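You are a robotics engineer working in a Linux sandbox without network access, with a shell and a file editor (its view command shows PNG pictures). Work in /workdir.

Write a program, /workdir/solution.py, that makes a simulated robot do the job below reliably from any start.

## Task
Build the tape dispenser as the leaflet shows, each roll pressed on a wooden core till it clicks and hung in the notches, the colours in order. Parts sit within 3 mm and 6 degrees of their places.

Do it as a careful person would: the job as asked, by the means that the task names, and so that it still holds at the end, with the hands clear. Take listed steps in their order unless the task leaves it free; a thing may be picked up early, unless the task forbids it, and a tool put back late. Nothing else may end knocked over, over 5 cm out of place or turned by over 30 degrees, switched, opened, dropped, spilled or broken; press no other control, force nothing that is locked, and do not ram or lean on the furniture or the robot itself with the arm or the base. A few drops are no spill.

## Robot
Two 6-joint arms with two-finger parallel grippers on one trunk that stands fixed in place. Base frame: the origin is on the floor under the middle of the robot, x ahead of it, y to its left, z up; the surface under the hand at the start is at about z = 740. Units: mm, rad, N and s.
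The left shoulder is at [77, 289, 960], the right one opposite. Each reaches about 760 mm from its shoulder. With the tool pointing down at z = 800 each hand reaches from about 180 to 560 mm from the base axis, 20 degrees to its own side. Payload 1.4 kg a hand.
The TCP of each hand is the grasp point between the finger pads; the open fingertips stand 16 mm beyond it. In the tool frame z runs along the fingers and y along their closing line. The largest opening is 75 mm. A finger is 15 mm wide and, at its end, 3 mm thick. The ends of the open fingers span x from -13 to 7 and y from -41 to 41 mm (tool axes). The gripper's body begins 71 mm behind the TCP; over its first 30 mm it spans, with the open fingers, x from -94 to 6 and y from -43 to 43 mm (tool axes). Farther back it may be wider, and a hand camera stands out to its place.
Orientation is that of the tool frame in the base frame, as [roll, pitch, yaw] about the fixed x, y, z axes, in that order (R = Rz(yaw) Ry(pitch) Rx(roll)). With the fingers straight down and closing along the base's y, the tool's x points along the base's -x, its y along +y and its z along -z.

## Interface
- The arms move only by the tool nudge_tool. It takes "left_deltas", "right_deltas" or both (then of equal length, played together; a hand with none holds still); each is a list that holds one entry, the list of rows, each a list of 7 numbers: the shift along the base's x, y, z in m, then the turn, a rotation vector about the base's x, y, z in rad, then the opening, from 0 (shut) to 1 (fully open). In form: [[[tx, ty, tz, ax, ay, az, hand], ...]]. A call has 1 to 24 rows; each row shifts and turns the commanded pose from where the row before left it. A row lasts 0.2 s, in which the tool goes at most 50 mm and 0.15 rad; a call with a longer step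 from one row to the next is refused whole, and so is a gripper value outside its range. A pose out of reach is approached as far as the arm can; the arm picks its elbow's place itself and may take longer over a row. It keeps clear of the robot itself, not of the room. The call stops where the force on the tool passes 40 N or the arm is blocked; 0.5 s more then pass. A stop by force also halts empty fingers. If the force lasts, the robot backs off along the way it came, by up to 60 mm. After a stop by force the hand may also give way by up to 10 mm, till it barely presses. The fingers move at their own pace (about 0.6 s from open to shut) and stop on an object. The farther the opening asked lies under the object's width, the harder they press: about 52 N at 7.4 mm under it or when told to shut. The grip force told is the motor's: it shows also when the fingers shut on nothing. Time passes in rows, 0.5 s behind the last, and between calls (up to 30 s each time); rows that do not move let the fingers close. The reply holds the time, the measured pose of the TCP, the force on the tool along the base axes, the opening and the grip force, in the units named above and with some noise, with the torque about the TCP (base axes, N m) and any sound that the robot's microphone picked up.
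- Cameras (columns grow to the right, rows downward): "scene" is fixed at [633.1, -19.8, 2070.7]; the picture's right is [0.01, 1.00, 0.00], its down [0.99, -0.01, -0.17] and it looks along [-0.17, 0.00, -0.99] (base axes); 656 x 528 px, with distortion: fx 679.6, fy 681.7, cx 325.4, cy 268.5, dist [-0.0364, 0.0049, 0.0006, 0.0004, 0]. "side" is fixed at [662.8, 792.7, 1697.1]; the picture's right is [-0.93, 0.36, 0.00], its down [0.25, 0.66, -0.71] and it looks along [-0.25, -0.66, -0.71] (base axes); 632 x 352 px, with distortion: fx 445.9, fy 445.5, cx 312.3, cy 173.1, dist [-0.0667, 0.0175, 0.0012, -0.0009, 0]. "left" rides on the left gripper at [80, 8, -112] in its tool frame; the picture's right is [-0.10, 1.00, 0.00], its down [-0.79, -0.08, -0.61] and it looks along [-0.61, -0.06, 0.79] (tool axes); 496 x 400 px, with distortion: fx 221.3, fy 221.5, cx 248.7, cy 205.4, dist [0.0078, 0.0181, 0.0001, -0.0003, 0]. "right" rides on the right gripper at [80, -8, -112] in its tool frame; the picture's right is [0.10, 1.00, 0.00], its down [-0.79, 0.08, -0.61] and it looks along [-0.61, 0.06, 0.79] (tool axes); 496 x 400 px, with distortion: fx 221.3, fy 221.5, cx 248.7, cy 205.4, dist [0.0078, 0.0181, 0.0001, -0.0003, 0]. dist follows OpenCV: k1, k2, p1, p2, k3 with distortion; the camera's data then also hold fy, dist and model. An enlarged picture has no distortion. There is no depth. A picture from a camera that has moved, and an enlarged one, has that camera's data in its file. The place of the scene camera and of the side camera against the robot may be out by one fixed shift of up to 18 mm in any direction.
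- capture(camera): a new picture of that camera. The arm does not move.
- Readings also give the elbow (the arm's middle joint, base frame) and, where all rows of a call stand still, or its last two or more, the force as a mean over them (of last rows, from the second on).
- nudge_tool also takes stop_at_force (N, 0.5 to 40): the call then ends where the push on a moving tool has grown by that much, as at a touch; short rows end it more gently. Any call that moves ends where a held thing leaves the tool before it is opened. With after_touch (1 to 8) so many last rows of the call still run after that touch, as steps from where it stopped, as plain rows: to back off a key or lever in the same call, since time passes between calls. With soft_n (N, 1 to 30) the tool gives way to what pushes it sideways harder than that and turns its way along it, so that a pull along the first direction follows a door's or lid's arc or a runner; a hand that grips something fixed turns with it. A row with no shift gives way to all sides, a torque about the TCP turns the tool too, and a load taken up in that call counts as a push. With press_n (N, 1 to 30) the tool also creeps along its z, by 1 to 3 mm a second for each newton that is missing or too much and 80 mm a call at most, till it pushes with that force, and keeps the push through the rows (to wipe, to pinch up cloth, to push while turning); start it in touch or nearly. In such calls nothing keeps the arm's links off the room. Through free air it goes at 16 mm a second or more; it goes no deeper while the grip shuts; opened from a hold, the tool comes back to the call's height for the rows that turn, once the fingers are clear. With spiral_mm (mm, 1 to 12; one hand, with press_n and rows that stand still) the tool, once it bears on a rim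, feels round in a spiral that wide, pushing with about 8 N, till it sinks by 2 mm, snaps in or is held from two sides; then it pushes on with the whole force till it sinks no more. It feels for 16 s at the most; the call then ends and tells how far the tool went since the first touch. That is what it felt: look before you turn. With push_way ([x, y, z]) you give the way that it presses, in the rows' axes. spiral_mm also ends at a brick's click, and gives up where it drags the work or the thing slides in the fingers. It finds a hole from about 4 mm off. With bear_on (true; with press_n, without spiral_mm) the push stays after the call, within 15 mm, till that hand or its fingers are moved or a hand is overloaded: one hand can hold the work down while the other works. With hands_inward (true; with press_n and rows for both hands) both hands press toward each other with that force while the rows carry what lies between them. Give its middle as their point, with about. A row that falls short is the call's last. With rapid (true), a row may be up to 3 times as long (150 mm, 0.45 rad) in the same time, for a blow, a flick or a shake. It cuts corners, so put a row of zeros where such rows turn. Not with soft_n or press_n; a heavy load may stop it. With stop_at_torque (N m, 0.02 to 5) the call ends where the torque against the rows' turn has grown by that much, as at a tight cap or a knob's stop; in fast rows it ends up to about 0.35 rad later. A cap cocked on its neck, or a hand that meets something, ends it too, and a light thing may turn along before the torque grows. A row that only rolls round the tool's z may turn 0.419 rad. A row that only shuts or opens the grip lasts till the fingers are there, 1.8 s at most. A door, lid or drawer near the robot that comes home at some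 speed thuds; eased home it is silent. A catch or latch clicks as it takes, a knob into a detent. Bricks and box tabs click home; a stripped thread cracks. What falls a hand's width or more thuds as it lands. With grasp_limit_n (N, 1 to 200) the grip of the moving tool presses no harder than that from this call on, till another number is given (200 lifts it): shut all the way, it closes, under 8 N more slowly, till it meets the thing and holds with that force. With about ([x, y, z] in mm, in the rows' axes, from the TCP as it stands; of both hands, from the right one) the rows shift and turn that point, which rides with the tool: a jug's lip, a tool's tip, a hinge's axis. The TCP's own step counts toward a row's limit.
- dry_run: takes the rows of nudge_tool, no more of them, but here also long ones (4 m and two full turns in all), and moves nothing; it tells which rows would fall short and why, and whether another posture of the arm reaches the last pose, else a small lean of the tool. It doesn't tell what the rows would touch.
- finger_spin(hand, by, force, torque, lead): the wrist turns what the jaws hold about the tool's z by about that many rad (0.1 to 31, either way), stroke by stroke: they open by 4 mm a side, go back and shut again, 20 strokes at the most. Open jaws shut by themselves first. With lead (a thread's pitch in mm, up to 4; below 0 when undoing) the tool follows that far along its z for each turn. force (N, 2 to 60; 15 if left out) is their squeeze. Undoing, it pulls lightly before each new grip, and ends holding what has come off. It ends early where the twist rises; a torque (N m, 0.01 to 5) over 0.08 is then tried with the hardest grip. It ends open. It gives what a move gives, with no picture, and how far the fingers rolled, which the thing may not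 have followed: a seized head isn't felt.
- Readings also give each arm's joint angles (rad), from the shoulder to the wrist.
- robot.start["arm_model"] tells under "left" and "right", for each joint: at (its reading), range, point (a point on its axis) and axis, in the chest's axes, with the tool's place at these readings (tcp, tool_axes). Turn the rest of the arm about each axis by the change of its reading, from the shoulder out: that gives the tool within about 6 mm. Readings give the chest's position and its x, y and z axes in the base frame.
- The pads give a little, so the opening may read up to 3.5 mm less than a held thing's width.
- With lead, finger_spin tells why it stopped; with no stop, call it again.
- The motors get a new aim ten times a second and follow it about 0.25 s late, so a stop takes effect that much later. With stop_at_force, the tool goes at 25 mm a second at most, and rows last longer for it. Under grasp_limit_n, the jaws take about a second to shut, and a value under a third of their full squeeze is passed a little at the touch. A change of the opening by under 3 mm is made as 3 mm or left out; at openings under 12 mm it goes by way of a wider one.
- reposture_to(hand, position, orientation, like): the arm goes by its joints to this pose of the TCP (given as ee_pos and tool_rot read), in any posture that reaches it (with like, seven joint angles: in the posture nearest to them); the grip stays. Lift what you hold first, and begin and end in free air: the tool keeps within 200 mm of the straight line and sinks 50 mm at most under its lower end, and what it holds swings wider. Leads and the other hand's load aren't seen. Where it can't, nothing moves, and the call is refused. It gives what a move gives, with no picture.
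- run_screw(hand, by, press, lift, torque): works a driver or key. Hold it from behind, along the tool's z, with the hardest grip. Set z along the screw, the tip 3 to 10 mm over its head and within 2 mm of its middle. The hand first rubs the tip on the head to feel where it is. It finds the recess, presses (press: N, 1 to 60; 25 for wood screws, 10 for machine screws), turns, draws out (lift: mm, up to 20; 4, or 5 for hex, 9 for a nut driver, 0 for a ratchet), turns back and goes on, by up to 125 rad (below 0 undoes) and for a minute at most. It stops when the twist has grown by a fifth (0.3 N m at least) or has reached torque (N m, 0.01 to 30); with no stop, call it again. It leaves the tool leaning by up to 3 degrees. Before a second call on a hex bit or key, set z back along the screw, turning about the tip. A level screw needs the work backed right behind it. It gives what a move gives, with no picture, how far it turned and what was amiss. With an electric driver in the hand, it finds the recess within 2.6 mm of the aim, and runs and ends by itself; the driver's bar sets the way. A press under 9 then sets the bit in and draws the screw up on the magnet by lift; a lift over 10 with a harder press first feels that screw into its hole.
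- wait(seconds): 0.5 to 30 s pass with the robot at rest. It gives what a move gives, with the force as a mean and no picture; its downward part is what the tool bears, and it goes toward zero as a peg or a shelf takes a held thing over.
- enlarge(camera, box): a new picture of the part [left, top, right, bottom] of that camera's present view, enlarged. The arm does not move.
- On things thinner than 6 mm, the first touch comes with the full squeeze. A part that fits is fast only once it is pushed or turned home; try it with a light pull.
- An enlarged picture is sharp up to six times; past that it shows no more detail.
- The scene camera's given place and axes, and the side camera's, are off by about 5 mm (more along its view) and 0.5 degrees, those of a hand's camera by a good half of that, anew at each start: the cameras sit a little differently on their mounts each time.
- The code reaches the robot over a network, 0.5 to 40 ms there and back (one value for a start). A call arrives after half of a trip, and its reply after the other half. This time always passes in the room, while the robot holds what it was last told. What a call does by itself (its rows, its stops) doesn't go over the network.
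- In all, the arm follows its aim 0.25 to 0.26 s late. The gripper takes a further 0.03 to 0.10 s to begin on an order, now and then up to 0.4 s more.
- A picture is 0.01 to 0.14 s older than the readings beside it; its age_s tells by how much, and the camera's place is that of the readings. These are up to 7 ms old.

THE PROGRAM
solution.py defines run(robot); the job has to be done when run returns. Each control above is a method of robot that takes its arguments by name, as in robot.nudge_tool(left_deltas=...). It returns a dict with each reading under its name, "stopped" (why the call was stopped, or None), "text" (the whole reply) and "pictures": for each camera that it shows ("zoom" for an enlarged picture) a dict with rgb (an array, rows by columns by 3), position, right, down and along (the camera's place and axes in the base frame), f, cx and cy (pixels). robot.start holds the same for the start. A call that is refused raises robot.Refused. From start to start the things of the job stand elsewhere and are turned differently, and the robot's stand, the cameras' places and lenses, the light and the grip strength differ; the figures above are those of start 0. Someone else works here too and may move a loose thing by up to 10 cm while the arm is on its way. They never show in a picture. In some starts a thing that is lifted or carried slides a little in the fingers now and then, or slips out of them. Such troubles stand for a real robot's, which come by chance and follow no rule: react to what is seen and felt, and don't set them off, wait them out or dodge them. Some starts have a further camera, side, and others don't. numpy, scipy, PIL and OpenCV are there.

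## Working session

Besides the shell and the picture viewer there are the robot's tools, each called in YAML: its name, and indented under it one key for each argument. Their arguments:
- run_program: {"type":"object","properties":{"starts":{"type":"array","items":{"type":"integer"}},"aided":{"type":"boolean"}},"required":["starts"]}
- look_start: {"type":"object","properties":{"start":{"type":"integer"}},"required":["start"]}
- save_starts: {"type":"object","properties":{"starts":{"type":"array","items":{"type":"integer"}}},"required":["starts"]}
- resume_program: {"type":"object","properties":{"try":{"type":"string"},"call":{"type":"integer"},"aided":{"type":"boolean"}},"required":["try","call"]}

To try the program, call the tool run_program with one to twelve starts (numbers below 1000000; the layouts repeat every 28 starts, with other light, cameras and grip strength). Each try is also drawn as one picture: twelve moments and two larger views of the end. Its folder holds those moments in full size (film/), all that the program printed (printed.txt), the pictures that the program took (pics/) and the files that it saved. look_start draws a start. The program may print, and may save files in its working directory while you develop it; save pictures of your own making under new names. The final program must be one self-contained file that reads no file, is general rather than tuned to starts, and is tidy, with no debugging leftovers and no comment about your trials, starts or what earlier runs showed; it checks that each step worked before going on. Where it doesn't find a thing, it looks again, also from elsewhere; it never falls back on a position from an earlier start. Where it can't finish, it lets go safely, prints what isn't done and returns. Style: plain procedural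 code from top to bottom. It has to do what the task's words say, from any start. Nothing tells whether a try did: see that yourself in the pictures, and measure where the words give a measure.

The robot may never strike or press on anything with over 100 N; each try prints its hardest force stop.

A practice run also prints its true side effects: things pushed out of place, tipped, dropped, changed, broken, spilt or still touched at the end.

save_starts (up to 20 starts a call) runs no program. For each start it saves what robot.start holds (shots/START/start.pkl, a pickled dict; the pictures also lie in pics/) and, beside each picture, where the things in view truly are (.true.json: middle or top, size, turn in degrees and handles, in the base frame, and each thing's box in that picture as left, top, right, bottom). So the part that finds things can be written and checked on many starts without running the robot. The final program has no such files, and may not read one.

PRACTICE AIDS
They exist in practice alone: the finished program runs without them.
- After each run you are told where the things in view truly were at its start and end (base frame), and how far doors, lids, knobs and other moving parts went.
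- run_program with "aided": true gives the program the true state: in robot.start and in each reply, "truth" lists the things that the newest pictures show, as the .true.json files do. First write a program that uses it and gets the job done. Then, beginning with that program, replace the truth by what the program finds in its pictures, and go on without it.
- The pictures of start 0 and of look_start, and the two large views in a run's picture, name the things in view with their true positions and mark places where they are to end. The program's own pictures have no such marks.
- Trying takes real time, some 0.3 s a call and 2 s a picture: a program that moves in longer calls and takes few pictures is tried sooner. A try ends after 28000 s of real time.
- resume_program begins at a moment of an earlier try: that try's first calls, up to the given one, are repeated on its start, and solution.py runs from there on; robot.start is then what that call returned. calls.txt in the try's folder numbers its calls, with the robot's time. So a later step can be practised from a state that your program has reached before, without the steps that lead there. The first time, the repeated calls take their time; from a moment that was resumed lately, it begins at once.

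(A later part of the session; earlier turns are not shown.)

```bash
cd /workdir && cat dev/hook.py; timeout 500 python tmp/t_plan.py 6 2>&1 | tail -20
```

```text
# ---- development hooks (never in the final program)
import pickle, time, traceback, copy, functools
np.set_printoptions(precision=2,suppress=True,linewidth=200)
LOG=[]; NP=[0]; NC=[0]; RT=[0.0]; T0=time.time()
_out=open('debug.txt','w'); _print=print
def note(*a): _print(*a,file=_out,flush=True)
def print(*a): note('PRINT',*a); _print('[%d]'%NC[0],*a)
def _small(p): 
    q=copy.copy(p); q.rgb=cv2.imencode('.jpg',np.clip(p.rgb[...,::-1],0,255).astype('u1'),[1,95,cv2.IMWRITE_JPEG_SAMPLING_FACTOR,cv2.IMWRITE_JPEG_SAMPLING_FACTOR_444])[1]
    for k in list(vars(q)):
        if k not in('rgb','f','centre','size','told','pose','support','n'): delattr(q,k)
    return q
def _shape_name(s):
    for k,v in globals().items():
        if v is s: return k
    for k in('ROLLS','SPOOLS'):
        for c,v in globals()[k].items():
            if v is s: return '%s[%r]'%(k,c)
def _x(x): return '[%.1f %.1f %.1f | %.1f %.1f %.1f]'%(*x[:3],*np.degrees(x[3:]))
TRUTH=[None]; BENCH=[None]
def _mid(t): return apply(t.pose,t.shape.middle)
def _tl(tr): return tr['things'] if isinstance(tr,dict) else tr
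def _true(t,tr=None):
    tr=tr or TRUTH[0]
    if not tr or BENCH[0] is None: return None
    key=t.name.replace(' roll',' tape')
    c=[(np.linalg.norm(apply(inverse(BENCH[0]),q['centre'])-_mid(t)),k,q) for k,q in enumerate(_tl(tr)) if key in q['name']]
    return min(c)[2] if c else None
def _err(t,axes=None):
    q=_true(t)
    if not q: return ''
    e=_mid(t)-apply(inverse(BENCH[0]),np.array(q['centre'])+(0,0,.5*(t.name=='cheek')))
    return 'ERR %s tilt %s/%.1f'%(e if axes is None else e@axes,q.get('tilt'),np.degrees(np.arccos(min(abs(t.pose[2,2]),1))))
def _register():
    tr=job.robot.start.get('truth')
    if not tr: return
    r=[q for q in _tl(tr) if q['name']=='notched cheek']; yaw=np.radians(r[0]['yaw'])
    BENCH[0]=flat(0,0,yaw,740); BENCH[0][:2,3]=inverse(job.trunk.pose)[:2,3]+inverse(job.trunk.pose)[:2,:2]@(300,100)-rz(yaw)[:2,:2]@(300,100)
    for k in range(3):
        e=[np.array(q['centre'])-apply(BENCH[0],_mid(t)) for t in job.cheeks+job.rolls+job.cores+[job.base,job.rail] for q in [_true(t,tr)] if q]
        m=np.median(e,axis=0); e=np.array(e); ok=np.linalg.norm((e-m)[:,:2],axis=1)<2
        BENCH[0][:2,3]+=(e[ok].mean(0) if ok.any() else m)[:2]
    note('registered',np.abs(e[:,:2]).max(0))
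class _Robot:
    def __init__(s,r): s.r=r; s.start=r.start; s.Refused=r.Refused
    def __getattr__(s,k):
        def f(**a):
            NC[0]+=1; r=getattr(s.r,k)(**a); RT[0]=r.get('time_s',RT[0])
            if 'left_contact_force' in r: s.last=r
            if k in('capture','enlarge'): TRUTH[0]=r.get('truth')
            return r
        return f
_photograph=photograph
def photograph(camera,box=None):
    p=_photograph(camera,box); NP[0]+=1; p.n=NC[0]
    if camera not in('left','right'): LOG.append(dict(kind='scene',pic=_small(p),cam=camera))
    return p
_sight=sight
def sight(arm,*a,**k):
    before=tool_now(arm); p=_sight(arm,*a,**k); d=gap(tool_now(arm),before)
    note('    sight %d %s n=%d jump'%(p.n,arm.name,p.support),_x(d),'tcp',tool_now(arm)[:3,3].round(1),'w %.1f'%arm.width)
    LOG.append(dict(kind='sight',pic=_small(p),cam=arm.name,eye=arm.eye.copy(),width=arm.width,held=arm.held and arm.held.name,in_hand=arm.in_hand,
       things=[(t.name,_shape_name(t.shape),t.pose.copy()) for t in job.things],fits=[],truth=TRUTH[0],bench=BENCH[0]))
    p.entry=LOG[-1]
    return p
_fit=fit
def fit(thing,pictures,doubt,frame=None,blockers=None):
    f=_fit(thing,pictures,doubt,frame,blockers)
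    if len(pictures)==1 and hasattr(pictures[0],'entry'):
        note('      fit %s %.2f/%d'%(thing.name,f.score,f.seen),_x(f.x),'+-',f.doubt[:3].round(1),_err(new_thing(thing.name,thing.shape,f.pose),pictures[0].tool[:3,:3] if holder_of(thing) else None))
        pictures[0].entry['fits'].append(dict(name=thing.name,shape=_shape_name(thing.shape),first=thing.pose.copy(),pose=f.pose,camera=pictures[0].pose.copy(),doubt=doubt,frame=frame,score=f.score))
    return f
_send=send
def send(arm,aims):
    c=NC[0]; st=_send(arm,aims); r=job.robot.last; aim=joints_for(arm.side,aims[-1])
    txt=[l for l in arm.heard.split('\n') if l.strip() and not l.startswith(('time_s','left_','right_','chest ','stops so far','left joints allow','right joints allow'))]
    F=np.array(r[arm.name+'_contact_force'])
    if aim is not None:
        lag=(aim-arm.motors)*1e3
        if VERBOSE or txt or st: note('      send %d %s lag'%(NC[0],arm.name[0]),lag.round().astype(int),'F',F.round().astype(int),'w %.1f'%arm.width,' | '.join(txt)[:150])
    LOG.append(dict(kind='send',n=NC[0],arm=arm.name,aim=aim,motors=arm.motors.copy(),F=F,M=r[arm.name+'_wrist_torque'],stopped=st,text=arm.heard if txt or st else '',lag=arm.lag.copy()))
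    return st
VERBOSE=False
def _traced(name,depth,after=None):
    g=globals()[name]
    def f(*a,**k):
        note('  '*depth+'%s %s  (call %d, t %.0f, real %.0f)'%(name,' '.join(str(getattr(x,'name',x)) for x in a if hasattr(x,'name') or isinstance(x,(str,float,int))),NC[0],RT[0],time.time()-T0))
        r=g(*a,**k)
        if after: note('  '*depth+' ->',after(r,*a))
        return r
    globals()[name]=f
for _n in('fit_part','press_roll','hang_roll','stand_core','search','place_base','set_down'):
    if _n in globals(): _traced(_n,0)
_traced('find_everything',0,lambda r,s:_register())
_ch=check_hold
def check_hold(arm,p,*a):
    _ch(arm,p,*a); note('      hold',_x(gap(arm.in_hand@arm.grip.tool,np.eye(4))),_err(arm.held,p.tool[:3,:3]))
_traced('pick',1,lambda r,arm,th,grip,spin:'tilt %d w %.1f in-hand %s'%(np.degrees(np.arccos(-tool_now(arm)[2,2])),arm.width,_x(gap(arm.in_hand@grip.tool,np.eye(4)))))
_traced('hand_over',1,lambda r,g,goals:'w %.1f in-hand %s'%(partner(g).width,_x(gap(partner(g).in_hand@partner(g).grip.tool,np.eye(4)))))
_traced('line_up',1,lambda r,arm,goal,*a:_x(offset(arm,goal)))
_traced('bear_down',1,lambda r,arm,goal,*a:_x(offset(arm,goal))+' F %s'%np.round(job.robot.last[arm.name+'_contact_force']))
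_traced('let_go',1); _traced('confirm',1)
_glide=glide
def glide(arm,goal,step=10.0):
    t=tool_now(arm); r=_glide(arm,goal,step); x=gap(tool_now(arm),goal); LOG.append(dict(kind='glide',miss=x,way=gap(goal,t),q=arm.motors.copy()))
    if np.linalg.norm(x[:3])>4: note('      glide %.0f q3 %.2f miss'%(np.linalg.norm(gap(goal,t)[:3]),arm.motors[2]),_x(x)); return r
def dump(): pickle.dump(LOG,open('log.pkl','wb'))
_run=run
def run(robot):
    try: _run(_Robot(robot))
    except Exception: print(traceback.format_exc()[-700:]); note(traceback.format_exc())
    note('END call %d t %.0f real %.0f cpu %.0f'%(NC[0],RT[0],time.time()-T0,time.process_time())); dump()
 6  -90 (315,170) y   0 R40/0.1 L40/0.2 L40/0.1 L29/0.1 L29/0.1 rail R19/0.5 cores R19/0.1 R0/0.0 R10/0.0 R10/0.0 rolls R0/0.2 R0/0.2 R40/0.6 R0/0.2 hang 0.2/0.2 0.2/0.2 10s
```

run_program:
  starts: [168,169,171,172,174,175,176,180,192,193,194,195]
  aided: true

```text
start 168: the program ran to its end; ended at 1145 s after 627 calls; force stops 0; side effects: none; picture: runs/029_start168/film.png
truly, at the start (base frame, mm): dispenser base middle [426.0, -74.0, 748.0], turned -136.0 degrees; notched cheek middle [624.0, 107.0, 772.0], turned -135.0 degrees; notched cheek middle [598.0, 82.0, 772.0], turned -135.0 degrees; notched cheek middle [573.0, 57.0, 772.0], turned -135.0 degrees; notched cheek middle [547.0, 31.0, 772.0], turned -135.0 degrees; notched cheek middle [522.0, 6.0, 772.0], turned -135.0 degrees; combed rail middle [484.0, 124.0, 757.0], turned -135.0 degrees; wooden core middle [302.0, 24.0, 754.0], turned 118.0 degrees; wooden core middle [271.0, -331.0, 754.0], turned -2.0 degrees; wooden core middle [377.0, 44.0, 754.0], turned 98.0 degrees; wooden core middle [377.0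, 135.0, 754.0], turned 51.0 degrees; red tape roll middle [368.0, -408.0, 747.0], turned 143.0 degrees; yellow tape roll middle [230.0, -55.0, 747.0], turned 105.0 degrees; green tape roll middle [205.0, -292.0, 747.0], turned -139.0 degrees; blue tape roll middle [187.0, -154.0, 747.0], turned -127.0 degrees; leaflet middle [558.0, -211.0, 873.0], turned -136.0 degrees
truly, at the end (base frame, mm): dispenser base middle [426.0, -75.0, 748.0], turned -136.0 degrees; notched cheek middle [467.0, -35.0, 774.0], turned -136.0 degrees; notched cheek middle [447.0, -55.0, 774.0], turned -136.0 degrees; notched cheek middle [426.0, -74.0, 774.0], turned -136.0 degrees; notched cheek middle [405.0, -95.0, 774.0], turned -136.0 degrees; notched cheek middle [384.0, -115.0, 774.0], turned -136.0 degrees; combed rail middle [403.0, -51.0, 786.0], turned -136.0 degrees; wooden core middle [423.0, -93.0, 786.0], turned -46.0 degrees; wooden core middle [465.0, -54.0, 786.0], turned 134.0 degrees; wooden core middle [444.0, -74.0, 786.0], turned -46.0 degrees; wooden core middle [402.0, -113.0, 786.0], turned 135.0 degrees; red tape roll middle [465.0, -54.0, 786.0], turned -46.0 degrees; yellow tape roll middle [444.0, -74.0, 786.0], turned -46.0 degrees; green tape roll middle [423.0, -93.0, 786.0], turned 134.0 degrees; blue tape roll middle [402.0, -113.0, 786.0], turned 135.0 degrees; leaflet middle [71.0, -693.0, 873.0], turned -135.0 degrees
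[327] mishap: the core is not where it was
[430] mishap: the core is not where it was
[442] mishap: the core is not where it was

start 169: the program ran to its end; ended at 827 s after 572 calls; force stops 9, the hardest at 41 N; side effects: disp core is still touched; picture: runs/029_start169/film.png
truly, at the start (base frame, mm): dispenser base middle [491.0, -152.0, 748.0], turned -135.0 degrees; notched cheek middle [694.0, 37.0, 772.0], turned -135.0 degrees; notched cheek middle [669.0, 11.0, 772.0], turned -135.0 degrees; notched cheek middle [643.0, -14.0, 772.0], turned -135.0 degrees; notched cheek middle [618.0, -40.0, 772.0], turned -135.0 degrees; notched cheek middle [593.0, -65.0, 772.0], turned -135.0 degrees; combed rail middle [555.0, 53.0, 757.0], turned -135.0 degrees; wooden core middle [459.0, -419.0, 754.0], turned 142.0 degrees; wooden core middle [370.0, -339.0, 761.0], turned -135.0 degrees; wooden core middle [394.0, -121.0, 754.0], turned -136.0 degrees; wooden core middle [319.0, -288.0, 761.0], turned -135.0 degrees; red tape roll middle [322.0, -445.0, 747.0], turned -75.0 degrees; yellow tape roll middle [335.0, -82.0, 747.0], turned 62.0 degrees; green tape roll middle [255.0, -364.0, 747.0], turned -109.0 degrees; blue tape roll middle [431.0, -18.0, 747.0], turned -145.0 degrees; pink paper block middle [232.0, -475.0, 755.0], turned -136.0 degrees
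truly, at the end (base frame, mm): dispenser base middle [493.0, -156.0, 748.0], turned -138.0 degrees; notched cheek middle [535.0, -117.0, 774.0], turned -137.0 degrees; notched cheek middle [514.0, -137.0, 774.0], turned -137.0 degrees; notched cheek middle [493.0, -156.0, 774.0], turned -137.0 degrees; notched cheek middle [471.0, -175.0, 774.0], turned -137.0 degrees; notched cheek middle [450.0, -195.0, 774.0], turned -138.0 degrees; combed rail middle [470.0, -131.0, 786.0], turned -137.0 degrees; wooden core middle [459.0, -419.0, 754.0], turned 142.0 degrees; wooden core middle [370.0, -339.0, 761.0], turned -135.0 degrees; wooden core middle [376.0, -233.0, 797.0], turned -156.0 degrees; wooden core middle [319.0, -287.0, 761.0], turned -137.0 degrees; red tape roll middle [322.0, -445.0, 747.0], turned -75.0 degrees; yellow tape roll middle [335.0, -82.0, 747.0], turned 62.0 degrees; green tape roll middle [255.0, -364.0, 747.0], turned -109.0 degrees; blue tape roll middle [431.0, -18.0, 747.0], turned -145.0 degrees; leaflet middle [665.0, -227.0, 873.0], turned -133.0 degrees
[554] mishap: the core does not go into the jig
[560] mishap: the right arm is held up on its way
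[566] mishap: the right arm is held up on its way
[572] mishap: the right arm is held up on its way
[572] not done: gave up

start 171: the program ran to its end; ended at 1272 s after 750 calls; force stops 0; side effects: none; picture: runs/029_start171/film.png
truly, at the start (base frame, mm): dispenser base middle [497.0, -149.0, 748.0], turned -138.0 degrees; notched cheek middle [694.0, 37.0, 772.0], turned -135.0 degrees; notched cheek middle [669.0, 11.0, 772.0], turned -135.0 degrees; notched cheek middle [643.0, -14.0, 772.0], turned -135.0 degrees; notched cheek middle [618.0, -40.0, 772.0], turned -135.0 degrees; notched cheek middle [593.0, -65.0, 772.0], turned -135.0 degrees; combed rail middle [555.0, 53.0, 757.0], turned -135.0 degrees; wooden core middle [430.0, -453.0, 754.0], turned 8.0 degrees; wooden core middle [278.0, -150.0, 754.0], turned -42.0 degrees; wooden core middle [358.0, -129.0, 754.0], turned -78.0 degrees; wooden core middle [298.0, -82.0, 754.0], turned 162.0 degrees; red tape roll middle [301.0, -416.0, 747.0], turned 3.0 degrees; yellow tape roll middle [423.0, -20.0, 747.0], turned -98.0 degrees; green tape roll middle [261.0, -330.0, 747.0], turned -160.0 degrees; blue tape roll middle [221.0, -208.0, 747.0], turned -115.0 degrees; leaflet middle [623.0, -283.0, 873.0], turned -135.0 degrees
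truly, at the end (base frame, mm): dispenser base middle [480.0, -148.0, 748.0], turned -137.0 degrees; notched cheek middle [522.0, -108.0, 775.0], turned -137.0 degrees; notched cheek middle [501.0, -128.0, 774.0], turned -137.0 degrees; notched cheek middle [480.0, -148.0, 774.0], turned -137.0 degrees; notched cheek middle [459.0, -168.0, 774.0], turned -137.0 degrees; notched cheek middle [437.0, -187.0, 774.0], turned -137.0 degrees; combed rail middle [457.0, -124.0, 786.0], turned -137.0 degrees; wooden core middle [456.0, -186.0, 786.0], turned 132.0 degrees; wooden core middle [498.0, -147.0, 786.0], turned 133.0 degrees; wooden core middle [520.0, -127.0, 786.0], turned 133.0 degrees; wooden core middle [478.0, -167.0, 786.0], turned -48.0 degrees; red tape roll middle [520.0, -127.0, 786.0], turned -47.0 degrees; yellow tape roll middle [498.0, -147.0, 786.0], turned 133.0 degrees; green tape roll middle [478.0, -167.0, 786.0], turned 132.0 degrees; blue tape roll middle [456.0, -186.0, 786.0], turned -47.0 degrees; green paper block middle [163.0, -522.0, 755.0], turned -136.0 degrees
[418] mishap: the core is not where it was
[430] mishap: the core is not where it was
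[442] mishap: the core is not where it was
[539] mishap: the core is not where it was
[643] mishap: the core is not where it was

start 172: the program ran to its end; ended at 1301 s after 669 calls; force stops 0; side effects: none; picture: runs/029_start172/film.png
truly, at the start (base frame, mm): dispenser base middle [451.0, -63.0, 748.0], turned 146.0 degrees; notched cheek middle [694.0, 108.0, 772.0], turned -135.0 degrees; notched cheek middle [669.0, 82.0, 772.0], turned -135.0 degrees; notched cheek middle [643.0, 57.0, 772.0], turned -135.0 degrees; notched cheek middle [618.0, 31.0, 772.0], turned -135.0 degrees; notched cheek middle [593.0, 6.0, 772.0], turned -135.0 degrees; combed rail middle [555.0, 124.0, 757.0], turned -135.0 degrees; wooden core middle [450.0, -438.0, 754.0], turned 75.0 degrees; wooden core middle [405.0, -392.0, 754.0], turned -53.0 degrees; wooden core middle [249.0, -81.0, 754.0], turned 171.0 degrees; wooden core middle [297.0, -190.0, 756.0], turned -140.0 degrees; red tape roll middle [281.0, -339.0, 747.0], turned -127.0 degrees; yellow tape roll middle [325.0, -112.0, 747.0], turned -134.0 degrees; green tape roll middle [233.0, -267.0, 747.0], turned -135.0 degrees; blue tape roll middle [207.0, -141.0, 747.0], turned -105.0 degrees; leaflet middle [623.0, -212.0, 873.0], turned -135.0 degrees
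truly, at the end (base frame, mm): dispenser base middle [459.0, -62.0, 748.0], turned -135.0 degrees; notched cheek middle [500.0, -21.0, 775.0], turned -135.0 degrees; notched cheek middle [480.0, -42.0, 774.0], turned -135.0 degrees; notched cheek middle [460.0, -62.0, 774.0], turned -135.0 degrees; notched cheek middle [439.0, -82.0, 774.0], turned -135.0 degrees; notched cheek middle [418.0, -102.0, 774.0], turned -135.0 degrees; combed rail middle [436.0, -39.0, 786.0], turned -135.0 degrees; wooden core middle [457.0, -80.0, 786.0], turned 133.0 degrees; wooden core middle [437.0, -101.0, 786.0], turned 133.0 degrees; wooden core middle [498.0, -40.0, 786.0], turned -45.0 degrees; wooden core middle [478.0, -60.0, 786.0], turned -45.0 degrees; red tape roll middle [498.0, -40.0, 786.0], turned 135.0 degrees; yellow tape roll middle [478.0, -60.0, 786.0], turned 135.0 degrees; green tape roll middle [457.0, -80.0, 786.0], turned 133.0 degrees; blue tape roll middle [437.0, -101.0, 786.0], turned 133.0 degrees; leaflet middle [142.0, -693.0, 873.0], turned -135.0 degrees
[68] mishap: the base is not in the right hand
[345] mishap: the core is not where it was
[357] mishap: the core is not where it was
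[369] mishap: the core is not where it was
[458] mishap: the core is not where it was
[470] mishap: the core is not where it was
[566] mishap: the core is not where it was

start 174: the program ran to its end; ended at 1311 s after 810 calls; force stops 0; side effects: none; picture: runs/029_start174/film.png
truly, at the start (base frame, mm): dispenser base middle [505.0, -60.0, 748.0], turned -90.0 degrees; notched cheek middle [515.0, 217.0, 772.0], turned -90.0 degrees; notched cheek middle [515.0, 181.0, 772.0], turned -90.0 degrees; notched cheek middle [515.0, 145.0, 772.0], turned -90.0 degrees; notched cheek middle [515.0, 109.0, 772.0], turned -90.0 degrees; notched cheek middle [515.0, 73.0, 772.0], turned -90.0 degrees; combed rail middle [405.0, 130.0, 757.0], turned -90.0 degrees; wooden core middle [462.0, -167.0, 756.0], turned -24.0 degrees; wooden core middle [356.0, -1.0, 754.0], turned -81.0 degrees; wooden core middle [331.0, 91.0, 754.0], turned -62.0 degrees; wooden core middle [518.0, -371.0, 754.0], turned 131.0 degrees; red tape roll middle [408.0, -83.0, 747.0], turned 84.0 degrees; yellow tape roll middle [373.0, -194.0, 747.0], turned -19.0 degrees; green tape roll middle [676.0, -376.0, 747.0], turned -156.0 degrees; blue tape roll middle [358.0, -273.0, 747.0], turned -125.0 degrees; front cover middle [397.0, -554.0, 755.0], turned -89.0 degrees
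truly, at the end (base frame, mm): dispenser base middle [501.0, -52.0, 748.0], turned -91.0 degrees; notched cheek middle [502.0, 6.0, 775.0], turned -91.0 degrees; notched cheek middle [502.0, -23.0, 774.0], turned -91.0 degrees; notched cheek middle [501.0, -52.0, 775.0], turned -91.0 degrees; notched cheek middle [500.0, -81.0, 774.0], turned -91.0 degrees; notched cheek middle [500.0, -110.0, 774.0], turned -91.0 degrees; combed rail middle [468.0, -51.0, 786.0], turned -91.0 degrees; wooden core middle [513.0, -66.0, 786.0], turned 179.0 degrees; wooden core middle [513.0, -37.0, 786.0], turned 179.0 degrees; wooden core middle [512.0, -95.0, 786.0], turned -1.0 degrees; wooden core middle [514.0, -9.0, 786.0], turned -1.0 degrees; red tape roll middle [514.0, -9.0, 786.0], turned -1.0 degrees; yellow tape roll middle [513.0, -37.0, 786.0], turned 179.0 degrees; green tape roll middle [513.0, -66.0, 786.0], turned 179.0 degrees; blue tape roll middle [512.0, -95.0, 786.0], turned -1.0 degrees; front cover middle [397.0, -554.0, 755.0], turned -89.0 degrees
[490] mishap: the core is not where it was
[614] mishap: the core is not where it was
[626] mishap: the core is not where it was
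[726] mishap: the core is not where it was

start 175: the program ran to its end; ended at 1278 s after 690 calls; force stops 0; side effects: none; picture: runs/029_start175/film.png
truly, at the start (base frame, mm): dispenser base middle [436.0, 92.0, 748.0], turned -36.0 degrees; notched cheek middle [694.0, 178.0, 772.0], turned -135.0 degrees; notched cheek middle [669.0, 153.0, 772.0], turned -135.0 degrees; notched cheek middle [643.0, 128.0, 772.0], turned -135.0 degrees; notched cheek middle [618.0, 102.0, 772.0], turned -135.0 degrees; notched cheek middle [593.0, 77.0, 772.0], turned -135.0 degrees; combed rail middle [555.0, 195.0, 757.0], turned -135.0 degrees; wooden core middle [549.0, -5.0, 754.0], turned -32.0 degrees; wooden core middle [414.0, -322.0, 754.0], turned -95.0 degrees; wooden core middle [402.0, -61.0, 754.0], turned -8.0 degrees; wooden core middle [329.0, 51.0, 754.0], turned -102.0 degrees; red tape roll middle [302.0, -235.0, 747.0], turned -119.0 degrees; yellow tape roll middle [287.0, -16.0, 747.0], turned -125.0 degrees; green tape roll middle [374.0, -394.0, 747.0], turned 148.0 degrees; blue tape roll middle [234.0, -84.0, 747.0], turned -121.0 degrees; pink paper block middle [232.0, -333.0, 755.0], turned -136.0 degrees
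truly, at the end (base frame, mm): dispenser base middle [436.0, 92.0, 748.0], turned -36.0 degrees; notched cheek middle [389.0, 126.0, 774.0], turned -36.0 degrees; notched cheek middle [412.0, 109.0, 774.0], turned -36.0 degrees; notched cheek middle [436.0, 92.0, 774.0], turned -36.0 degrees; notched cheek middle [459.0, 75.0, 774.0], turned -37.0 degrees; notched cheek middle [482.0, 58.0, 774.0], turned -36.0 degrees; combed rail middle [417.0, 65.0, 786.0], turned -36.0 degrees; wooden core middle [409.0, 127.0, 786.0], turned -126.0 degrees; wooden core middle [478.0, 75.0, 786.0], turned -126.0 degrees; wooden core middle [455.0, 94.0, 786.0], turned 53.0 degrees; wooden core middle [432.0, 110.0, 786.0], turned -125.0 degrees; red tape roll middle [409.0, 127.0, 786.0], turned -126.0 degrees; yellow tape roll middle [432.0, 110.0, 786.0], turned 55.0 degrees; green tape roll middle [455.0, 94.0, 786.0], turned -127.0 degrees; blue tape roll middle [478.0, 75.0, 786.0], turned -126.0 degrees; leaflet middle [142.0, -623.0, 873.0], turned -135.0 degrees
[416] mishap: the core is not where it was
[502] mishap: the core is not where it was
[598] mishap: the core is not where it was

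start 176: the program ran to its end; ended at 1101 s after 619 calls; force stops 0; side effects: none; picture: runs/029_start176/film.png
truly, at the start (base frame, mm): dispenser base middle [483.0, -88.0, 748.0], turned -135.0 degrees; notched cheek middle [694.0, 107.0, 772.0], turned -135.0 degrees; notched cheek middle [669.0, 82.0, 772.0], turned -135.0 degrees; notched cheek middle [643.0, 57.0, 772.0], turned -135.0 degrees; notched cheek middle [618.0, 31.0, 772.0], turned -135.0 degrees; notched cheek middle [593.0, 6.0, 772.0], turned -135.0 degrees; combed rail middle [555.0, 124.0, 757.0], turned -135.0 degrees; wooden core middle [340.0, -24.0, 754.0], turned -115.0 degrees; wooden core middle [386.0, 49.0, 754.0], turned -137.0 degrees; wooden core middle [286.0, -200.0, 756.0], turned 146.0 degrees; wooden core middle [467.0, 26.0, 754.0], turned 35.0 degrees; red tape roll middle [321.0, -359.0, 747.0], turned -178.0 degrees; yellow tape roll middle [438.0, 97.0, 747.0], turned 161.0 degrees; green tape roll middle [206.0, -249.0, 747.0], turned -131.0 degrees; blue tape roll middle [281.0, -66.0, 747.0], turned -112.0 degrees; leaflet middle [628.0, -194.0, 873.0], turned -132.0 degrees
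truly, at the end (base frame, mm): dispenser base middle [484.0, -89.0, 748.0], turned -136.0 degrees; notched cheek middle [526.0, -49.0, 774.0], turned -136.0 degrees; notched cheek middle [505.0, -69.0, 774.0], turned -136.0 degrees; notched cheek middle [484.0, -89.0, 774.0], turned -136.0 degrees; notched cheek middle [464.0, -109.0, 774.0], turned -136.0 degrees; notched cheek middle [443.0, -129.0, 774.0], turned -136.0 degrees; combed rail middle [462.0, -65.0, 786.0], turned -136.0 degrees; wooden core middle [504.0, -88.0, 786.0], turned -46.0 degrees; wooden core middle [483.0, -108.0, 786.0], turned 134.0 degrees; wooden core middle [461.0, -129.0, 786.0], turned 134.0 degrees; wooden core middle [524.0, -68.0, 786.0], turned -46.0 degrees; red tape roll middle [524.0, -68.0, 786.0], turned 134.0 degrees; yellow tape roll middle [504.0, -88.0, 786.0], turned 134.0 degrees; green tape roll middle [483.0, -108.0, 786.0], turned -46.0 degrees; blue tape roll middle [461.0, -129.0, 786.0], turned -46.0 degrees; green paper block middle [163.0, -451.0, 755.0], turned -136.0 degrees
[305] mishap: the core is not where it was
[422] mishap: the core is not where it was
[532] mishap: the core is not where it was

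start 180: the program ran to its end; ended at 507 s after 273 calls; force stops 0; side effects: none; picture: runs/029_start180/film.png
truly, at the start (base frame, mm): dispenser base middle [525.0, -12.0, 748.0], turned 43.0 degrees; notched cheek middle [565.0, 267.0, 772.0], turned -90.0 degrees; notched cheek middle [565.0, 231.0, 772.0], turned -90.0 degrees; notched cheek middle [565.0, 195.0, 772.0], turned -90.0 degrees; notched cheek middle [565.0, 159.0, 772.0], turned -90.0 degrees; notched cheek middle [565.0, 123.0, 772.0], turned -90.0 degrees; combed rail middle [455.0, 180.0, 757.0], turned -90.0 degrees; wooden core middle [393.0, -204.0, 754.0], turned 115.0 degrees; wooden core middle [706.0, -286.0, 754.0], turned -172.0 degrees; wooden core middle [529.0, -152.0, 761.0], turned -90.0 degrees; wooden core middle [380.0, -35.0, 754.0], turned 22.0 degrees; red tape roll middle [772.0, -339.0, 747.0], turned -87.0 degrees; yellow tape roll middle [385.0, 57.0, 747.0], turned 108.0 degrees; green tape roll middle [554.0, -335.0, 747.0], turned -96.0 degrees; blue tape roll middle [465.0, -145.0, 747.0], turned -89.0 degrees; front cover middle [447.0, -504.0, 755.0], turned -89.0 degrees
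truly, at the end (base frame, mm): dispenser base middle [503.0, 0.0, 748.0], turned -90.0 degrees; notched cheek middle [502.0, 58.0, 774.0], turned -90.0 degrees; notched cheek middle [502.0, 29.0, 774.0], turned -90.0 degrees; notched cheek middle [502.0, 0.0, 774.0], turned -90.0 degrees; notched cheek middle [502.0, -29.0, 774.0], turned -90.0 degrees; notched cheek middle [503.0, -58.0, 774.0], turned -90.0 degrees; combed rail middle [469.0, -1.0, 786.0], turned -90.0 degrees; wooden core middle [416.0, -275.0, 754.0], turned 119.0 degrees; wooden core middle [706.0, -286.0, 754.0], turned -172.0 degrees; wooden core middle [529.0, -152.0, 761.0], turned -90.0 degrees; wooden core middle [380.0, -35.0, 754.0], turned 22.0 degrees; red tape roll middle [772.0, -339.0, 747.0], turned -87.0 degrees; yellow tape roll middle [385.0, 57.0, 747.0], turned 108.0 degrees; green tape roll middle [554.0, -335.0, 747.0], turned -96.0 degrees; blue tape roll middle [465.0, -145.0, 747.0], turned -89.0 degrees; front cover middle [447.0, -504.0, 755.0], turned -89.0 degrees
[265] mishap: the core is not where it was
[273] mishap: no hand can take the red roll
[273] mishap: no hand can take the red roll
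[273] mishap: no hand can take the red roll
[273] not done: gave up

start 192: the program ran to its end; ended at 722 s after 404 calls; force stops 0; side effects: disp yellow is still touched; picture: runs/029_start192/film.png
truly, at the start (base frame, mm): dispenser base middle [467.0, -63.0, 748.0], turned -132.0 degrees; notched cheek middle [659.0, 143.0, 772.0], turned -135.0 degrees; notched cheek middle [634.0, 117.0, 772.0], turned -135.0 degrees; notched cheek middle [608.0, 92.0, 772.0], turned -135.0 degrees; notched cheek middle [583.0, 66.0, 772.0], turned -135.0 degrees; notched cheek middle [557.0, 41.0, 772.0], turned -135.0 degrees; combed rail middle [520.0, 159.0, 757.0], turned -135.0 degrees; wooden core middle [388.0, -179.0, 761.0], turned -135.0 degrees; wooden core middle [336.0, -315.0, 754.0], turned -17.0 degrees; wooden core middle [366.0, -416.0, 754.0], turned 106.0 degrees; wooden core middle [280.0, -135.0, 756.0], turned -89.0 degrees; red tape roll middle [194.0, -195.0, 747.0], turned -113.0 degrees; yellow tape roll middle [368.0, 6.0, 747.0], turned -112.0 degrees; green tape roll middle [262.0, -14.0, 747.0], turned -57.0 degrees; blue tape roll middle [401.0, 95.0, 747.0], turned -163.0 degrees; leaflet middle [587.0, -177.0, 873.0], turned -135.0 degrees
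truly, at the end (base frame, mm): dispenser base middle [467.0, -63.0, 748.0], turned -132.0 degrees; notched cheek middle [506.0, -20.0, 774.0], turned -132.0 degrees; notched cheek middle [486.0, -42.0, 774.0], turned -132.0 degrees; notched cheek middle [467.0, -62.0, 774.0], turned -132.0 degrees; notched cheek middle [447.0, -84.0, 774.0], turned -133.0 degrees; notched cheek middle [427.0, -105.0, 774.0], turned -132.0 degrees; combed rail middle [442.0, -40.0, 786.0], turned -133.0 degrees; wooden core middle [504.0, -39.0, 786.0], turned -42.0 degrees; wooden core middle [336.0, -315.0, 754.0], turned -17.0 degrees; wooden core middle [366.0, -416.0, 754.0], turned 106.0 degrees; wooden core middle [280.0, -135.0, 756.0], turned -89.0 degrees; red tape roll middle [504.0, -39.0, 786.0], turned 138.0 degrees; yellow tape roll middle [359.0, 47.0, 873.0], turned 144.0 degrees; green tape roll middle [262.0, -14.0, 747.0], turned -57.0 degrees; blue tape roll middle [401.0, 95.0, 747.0], turned -163.0 degrees; leaflet middle [587.0, -177.0, 873.0], turned -135.0 degrees
[354] mishap: the yellow roll is not in the left hand
[370] mishap: the yellow roll is not in the left hand
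[387] mishap: the yellow roll is not in the left hand
[404] mishap: the yellow roll is not in the left hand
[404] not done: gave up

start 193: the program ran to its end; ended at 1301 s after 764 calls; force stops 0; side effects: none; picture: runs/029_start193/film.png
truly, at the start (base frame, mm): dispenser base middle [511.0, -83.0, 748.0], turned -138.0 degrees; notched cheek middle [694.0, 107.0, 772.0], turned -135.0 degrees; notched cheek middle [669.0, 82.0, 772.0], turned -135.0 degrees; notched cheek middle [643.0, 57.0, 772.0], turned -135.0 degrees; notched cheek middle [618.0, 31.0, 772.0], turned -135.0 degrees; notched cheek middle [593.0, 6.0, 772.0], turned -135.0 degrees; combed rail middle [555.0, 124.0, 757.0], turned -135.0 degrees; wooden core middle [347.0, 19.0, 754.0], turned -179.0 degrees; wooden core middle [327.0, -88.0, 754.0], turned -92.0 degrees; wooden core middle [425.0, -394.0, 754.0], turned 117.0 degrees; wooden core middle [353.0, -433.0, 754.0], turned -93.0 degrees; red tape roll middle [346.0, -333.0, 747.0], turned -55.0 degrees; yellow tape roll middle [437.0, 69.0, 747.0], turned 76.0 degrees; green tape roll middle [234.0, -268.0, 747.0], turned -40.0 degrees; blue tape roll middle [262.0, -160.0, 747.0], turned -128.0 degrees; pink paper block middle [232.0, -404.0, 755.0], turned -136.0 degrees
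truly, at the end (base frame, mm): dispenser base middle [512.0, -84.0, 748.0], turned -139.0 degrees; notched cheek middle [555.0, -46.0, 775.0], turned -139.0 degrees; notched cheek middle [533.0, -64.0, 774.0], turned -139.0 degrees; notched cheek middle [512.0, -84.0, 774.0], turned -139.0 degrees; notched cheek middle [490.0, -103.0, 774.0], turned -139.0 degrees; notched cheek middle [468.0, -121.0, 774.0], turned -139.0 degrees; combed rail middle [490.0, -59.0, 786.0], turned -139.0 degrees; wooden core middle [530.0, -83.0, 786.0], turned 132.0 degrees; wooden core middle [552.0, -64.0, 786.0], turned 131.0 degrees; wooden core middle [486.0, -121.0, 786.0], turned -49.0 degrees; wooden core middle [508.0, -103.0, 786.0], turned 130.0 degrees; red tape roll middle [552.0, -64.0, 786.0], turned -49.0 degrees; yellow tape roll middle [530.0, -83.0, 786.0], turned 132.0 degrees; green tape roll middle [508.0, -103.0, 786.0], turned 130.0 degrees; blue tape roll middle [486.0, -121.0, 786.0], turned 131.0 degrees; green paper block middle [163.0, -451.0, 755.0], turned -136.0 degrees
[324] mishap: the red roll is not where it was
[395] mishap: the core is not where it was
[407] mishap: the core is not where it was
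[419] mishap: the core is not where it was
[539] mishap: the core is not where it was
[551] mishap: the core is not where it was
[652] mishap: the core is not where it was

start 194: the program ran to its end; ended at 1179 s after 625 calls; force stops 0; side effects: none; picture: runs/029_start194/film.png
truly, at the start (base frame, mm): dispenser base middle [448.0, -18.0, 748.0], turned -40.0 degrees; notched cheek middle [659.0, 143.0, 772.0], turned -135.0 degrees; notched cheek middle [634.0, 118.0, 772.0], turned -135.0 degrees; notched cheek middle [608.0, 92.0, 772.0], turned -135.0 degrees; notched cheek middle [583.0, 67.0, 772.0], turned -135.0 degrees; notched cheek middle [557.0, 41.0, 772.0], turned -135.0 degrees; combed rail middle [520.0, 159.0, 757.0], turned -135.0 degrees; wooden core middle [404.0, 133.0, 754.0], turned -130.0 degrees; wooden core middle [244.0, -218.0, 754.0], turned 104.0 degrees; wooden core middle [425.0, -129.0, 754.0], turned -148.0 degrees; wooden core middle [275.0, -126.0, 754.0], turned 158.0 degrees; red tape roll middle [285.0, -284.0, 747.0], turned -122.0 degrees; yellow tape roll middle [306.0, -59.0, 747.0], turned -132.0 degrees; green tape roll middle [331.0, -357.0, 747.0], turned -167.0 degrees; blue tape roll middle [269.0, 2.0, 747.0], turned -123.0 degrees; leaflet middle [587.0, -177.0, 873.0], turned -135.0 degrees
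truly, at the end (base frame, mm): dispenser base middle [428.0, -4.0, 748.0], turned -136.0 degrees; notched cheek middle [469.0, 36.0, 774.0], turned -135.0 degrees; notched cheek middle [448.0, 16.0, 774.0], turned -135.0 degrees; notched cheek middle [428.0, -4.0, 774.0], turned -135.0 degrees; notched cheek middle [407.0, -24.0, 774.0], turned -135.0 degrees; notched cheek middle [387.0, -45.0, 774.0], turned -135.0 degrees; combed rail middle [405.0, 19.0, 786.0], turned -135.0 degrees; wooden core middle [426.0, -23.0, 786.0], turned -45.0 degrees; wooden core middle [177.0, -176.0, 754.0], turned 106.0 degrees; wooden core middle [467.0, 17.0, 786.0], turned 135.0 degrees; wooden core middle [447.0, -3.0, 786.0], turned 135.0 degrees; red tape roll middle [467.0, 17.0, 786.0], turned 135.0 degrees; yellow tape roll middle [447.0, -3.0, 786.0], turned 135.0 degrees; green tape roll middle [426.0, -23.0, 786.0], turned 135.0 degrees; blue tape roll middle [269.0, 2.0, 747.0], turned -123.0 degrees; leaflet middle [587.0, -177.0, 873.0], turned -135.0 degrees
[377] mishap: the core is not where it was
[391] mishap: the core is not where it was
[405] mishap: the core is not where it was
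[495] mishap: the core is not where it was
[507] mishap: the core is not where it was
[519] mishap: the core is not where it was
[625] mishap: no hand can take the core
[625] mishap: no hand can take the core
[625] mishap: no hand can take the core
[625] mishap: no hand can take the core
[625] not done: gave up

start 195: the program ran to its end; ended at 746 s after 468 calls; force stops 0; side effects: disp core is still touched; picture: runs/029_start195/film.png
truly, at the start (base frame, mm): dispenser base middle [363.0, 171.0, 748.0], turned -84.0 degrees; notched cheek middle [365.0, 467.0, 772.0], turned -90.0 degrees; notched cheek middle [365.0, 431.0, 772.0], turned -90.0 degrees; notched cheek middle [365.0, 395.0, 772.0], turned -90.0 degrees; notched cheek middle [365.0, 359.0, 772.0], turned -90.0 degrees; notched cheek middle [365.0, 323.0, 772.0], turned -90.0 degrees; combed rail middle [255.0, 380.0, 757.0], turned -90.0 degrees; wooden core middle [419.0, -122.0, 754.0], turned 54.0 degrees; wooden core middle [323.0, -108.0, 754.0], turned -2.0 degrees; wooden core middle [186.0, 56.0, 754.0], turned -42.0 degrees; wooden core middle [329.0, -28.0, 761.0], turned -90.0 degrees; red tape roll middle [541.0, -101.0, 747.0], turned -37.0 degrees; yellow tape roll middle [244.0, 252.0, 747.0], turned 117.0 degrees; green tape roll middle [261.0, -12.0, 747.0], turned 68.0 degrees; blue tape roll middle [226.0, 154.0, 747.0], turned -27.0 degrees; pink paper block middle [400.0, -222.0, 755.0], turned -91.0 degrees
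truly, at the end (base frame, mm): dispenser base middle [363.0, 171.0, 748.0], turned -84.0 degrees; notched cheek middle [356.0, 228.0, 774.0], turned -84.0 degrees; notched cheek middle [359.0, 200.0, 774.0], turned -84.0 degrees; notched cheek middle [362.0, 171.0, 774.0], turned -84.0 degrees; notched cheek middle [366.0, 142.0, 774.0], turned -84.0 degrees; notched cheek middle [369.0, 114.0, 774.0], turned -84.0 degrees; combed rail middle [330.0, 168.0, 786.0], turned -84.0 degrees; wooden core middle [419.0, -122.0, 754.0], turned 54.0 degrees; wooden core middle [333.0, 53.0, 790.0], turned 27.0 degrees; wooden core middle [186.0, 56.0, 754.0], turned -42.0 degrees; wooden core middle [341.0, 44.0, 766.0], turned -67.0 degrees; red tape roll middle [541.0, -101.0, 747.0], turned -37.0 degrees; yellow tape roll middle [244.0, 252.0, 747.0], turned 117.0 degrees; green tape roll middle [261.0, -12.0, 747.0], turned 68.0 degrees; blue tape roll middle [226.0, 154.0, 747.0], turned -27.0 degrees; leaflet middle [541.0, 190.0, 873.0], turned -90.0 degrees
[380] mishap: the right arm is held up on its way
[386] mishap: the right arm is held up on its way
[462] mishap: the right arm is held up on its way
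[468] mishap: the right arm is held up on its way
[468] not done: gave up
```

```bash
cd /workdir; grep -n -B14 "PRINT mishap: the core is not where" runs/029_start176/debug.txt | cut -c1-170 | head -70
```

```text
379-   -> [-0.2 0.4 31.4 | 0.1 0.0 0.1]
380-  bear_down left 0  (call 295, t 525, real 903)
381-   -> [-0.3 -0.2 0.6 | -0.1 -0.0 0.1] F [1. 0. 1.]
382-  let_go left base  (call 296, t 530, real 906)
383-  confirm left red roll base  (call 298, t 533, real 908)
384-    sight 299 left n=162 jump [0.5 0.0 0.4 | 0.0 -0.0 -0.1] tcp [281.9 171.  129. ] w 28.1
385-      fit base 0.72/221 [0.0 -0.1 -0.0 | 0.0 0.0 -0.0] +- [0.1 0.2 0.1] ERR [ 0.04  0.32 -0.23] tilt 0/0.0
386-      fit red roll 0.70/96 [1.3 -1.3 0.0 | 0.0 0.0 0.0] +- [0.5 0.3 0.1] ERR [ 1.65  0.14 -0.63] tilt 90/90.0
387-press_roll yellow roll yellow  (call 299, t 533, real 909)
388-stand_core yellow roll  (call 299, t 533, real 909)
389-  pick right core  (call 299, t 533, real 917)
390-    sight 305 right n=1531 jump [-0.2 -0.1 1.3 | -0.0 0.2 -0.0] tcp [261.4  78.2  80.2] w 50.5
391-      fit core 0.21/83 [-0.5 -4.9 -0.0 | 0.0 -0.0 -0.0] +- [0.9 0.7 0.1] ERR [-39.68  78.04  -0.11] tilt 0/0.0
392-      fit core 0.29/88 [11.8 12.3 0.0 | 0.0 0.0 0.0] +- [0.8 0.5 0.1] ERR [-54.78  63.28  -0.11] tilt 0/0.0
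393:PRINT mishap: the core is not where it was
--
541-   -> [-0.3 -0.3 32.5 | -0.1 0.2 0.0]
542-  bear_down left 0  (call 412, t 732, real 1100)
543-   -> [0.5 -0.0 2.1 | -0.3 -0.1 -0.1] F [ 0. -1.  1.]
544-  let_go left base  (call 413, t 737, real 1105)
545-  confirm left yellow roll base  (call 415, t 740, real 1106)
546-    sight 416 left n=243 jump [-0.2 0.3 0.3 | 0.1 -0.0 0.0] tcp [310.1 169.9 130.3] w 28.1
547-      fit base 0.73/196 [0.4 -0.1 -0.0 | 0.0 0.0 -0.3] +- [0.2 0.3 0.1] ERR [ 0.13  0.38 -0.23] tilt 0/0.0
548-      fit yellow roll 0.74/95 [0.1 0.3 0.0 | -0.0 -0.0 -0.0] +- [0.3 0.2 0.1] ERR [-0.2   0.35 -0.63] tilt 90/90.0
549-press_roll green roll green  (call 416, t 740, real 1107)
550-stand_core green roll  (call 416, t 740, real 1107)
551-  pick right core  (call 416, t 740, real 1117)
552-    sight 422 right n=1705 jump [-0.1 0.3 0.4 | -0.0 0.1 -0.1] tcp [260.1  75.8  79.5] w 50.9
553-      fit core 0.17/87 [1.4 1.6 0.0 | -0.0 0.0 0.0] +- [1.1 0.9 0.1] ERR [-42.66  72.    -0.11] tilt 0/0.0
554-      fit core 0.36/101 [24.8 15.2 0.0 | -0.0 0.0 0.0] +- [0.7 0.4 0.1] ERR [-68.06  62.6   -0.11] tilt 0/0.0
555:PRINT mishap: the core is not where it was
--
687-   -> [-0.7 0.1 30.6 | -0.1 0.1 0.0]
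688-  bear_down left 0  (call 522, t 920, real 1277)
689-   -> [0.6 -0.5 0.2 | -0.4 0.1 -0.1] F [ 2. -2.  3.]
690-  let_go left base  (call 523, t 924, real 1282)
691-  confirm left green roll base  (call 525, t 928, real 1284)
692-    sight 526 left n=248 jump [-0.2 -0.0 -0.2 | -0.0 0.0 0.0] tcp [338.8 174.  128.1] w 28.1
693-      fit base 0.61/100 [0.1 -0.2 0.0 | -0.0 0.0 0.3] +- [0.2 0.6 0.1] ERR [-0.13  0.31 -0.19] tilt 0/0.0
694-      fit green roll 0.73/76 [-0.0 -0.9 0.0 | 0.0 0.0 -0.0] +- [0.4 0.3 0.1] ERR [-0.37 -0.04 -0.58] tilt 90/90.0
695-press_roll blue roll blue  (call 526, t 928, real 1285)
696-stand_core blue roll  (call 526, t 928, real 1285)
697-  pick right core  (call 526, t 928, real 1291)
698-    sight 532 right n=1879 jump [0.1 0.0 0.3 | -0.0 0.1 -0.0] tcp [261.   76.3  80.2] w 50.9
699-      fit core 0.14/126 [1.2 1.8 0.0 | -0.0 0.0 0.0] +- [1.  0.8 0.1] ERR [ -27.67 -108.53  -32.11] tilt 90/0.0
700-      fit core 0.27/124 [16.1 13.4 0.0 | -0.0 0.0 0.0] +- [0.5 0.5 0.1] ERR [ -44.3  -117.4   -32.11] tilt 90/0.0
701:PRINT mishap: the core is not where it was
```

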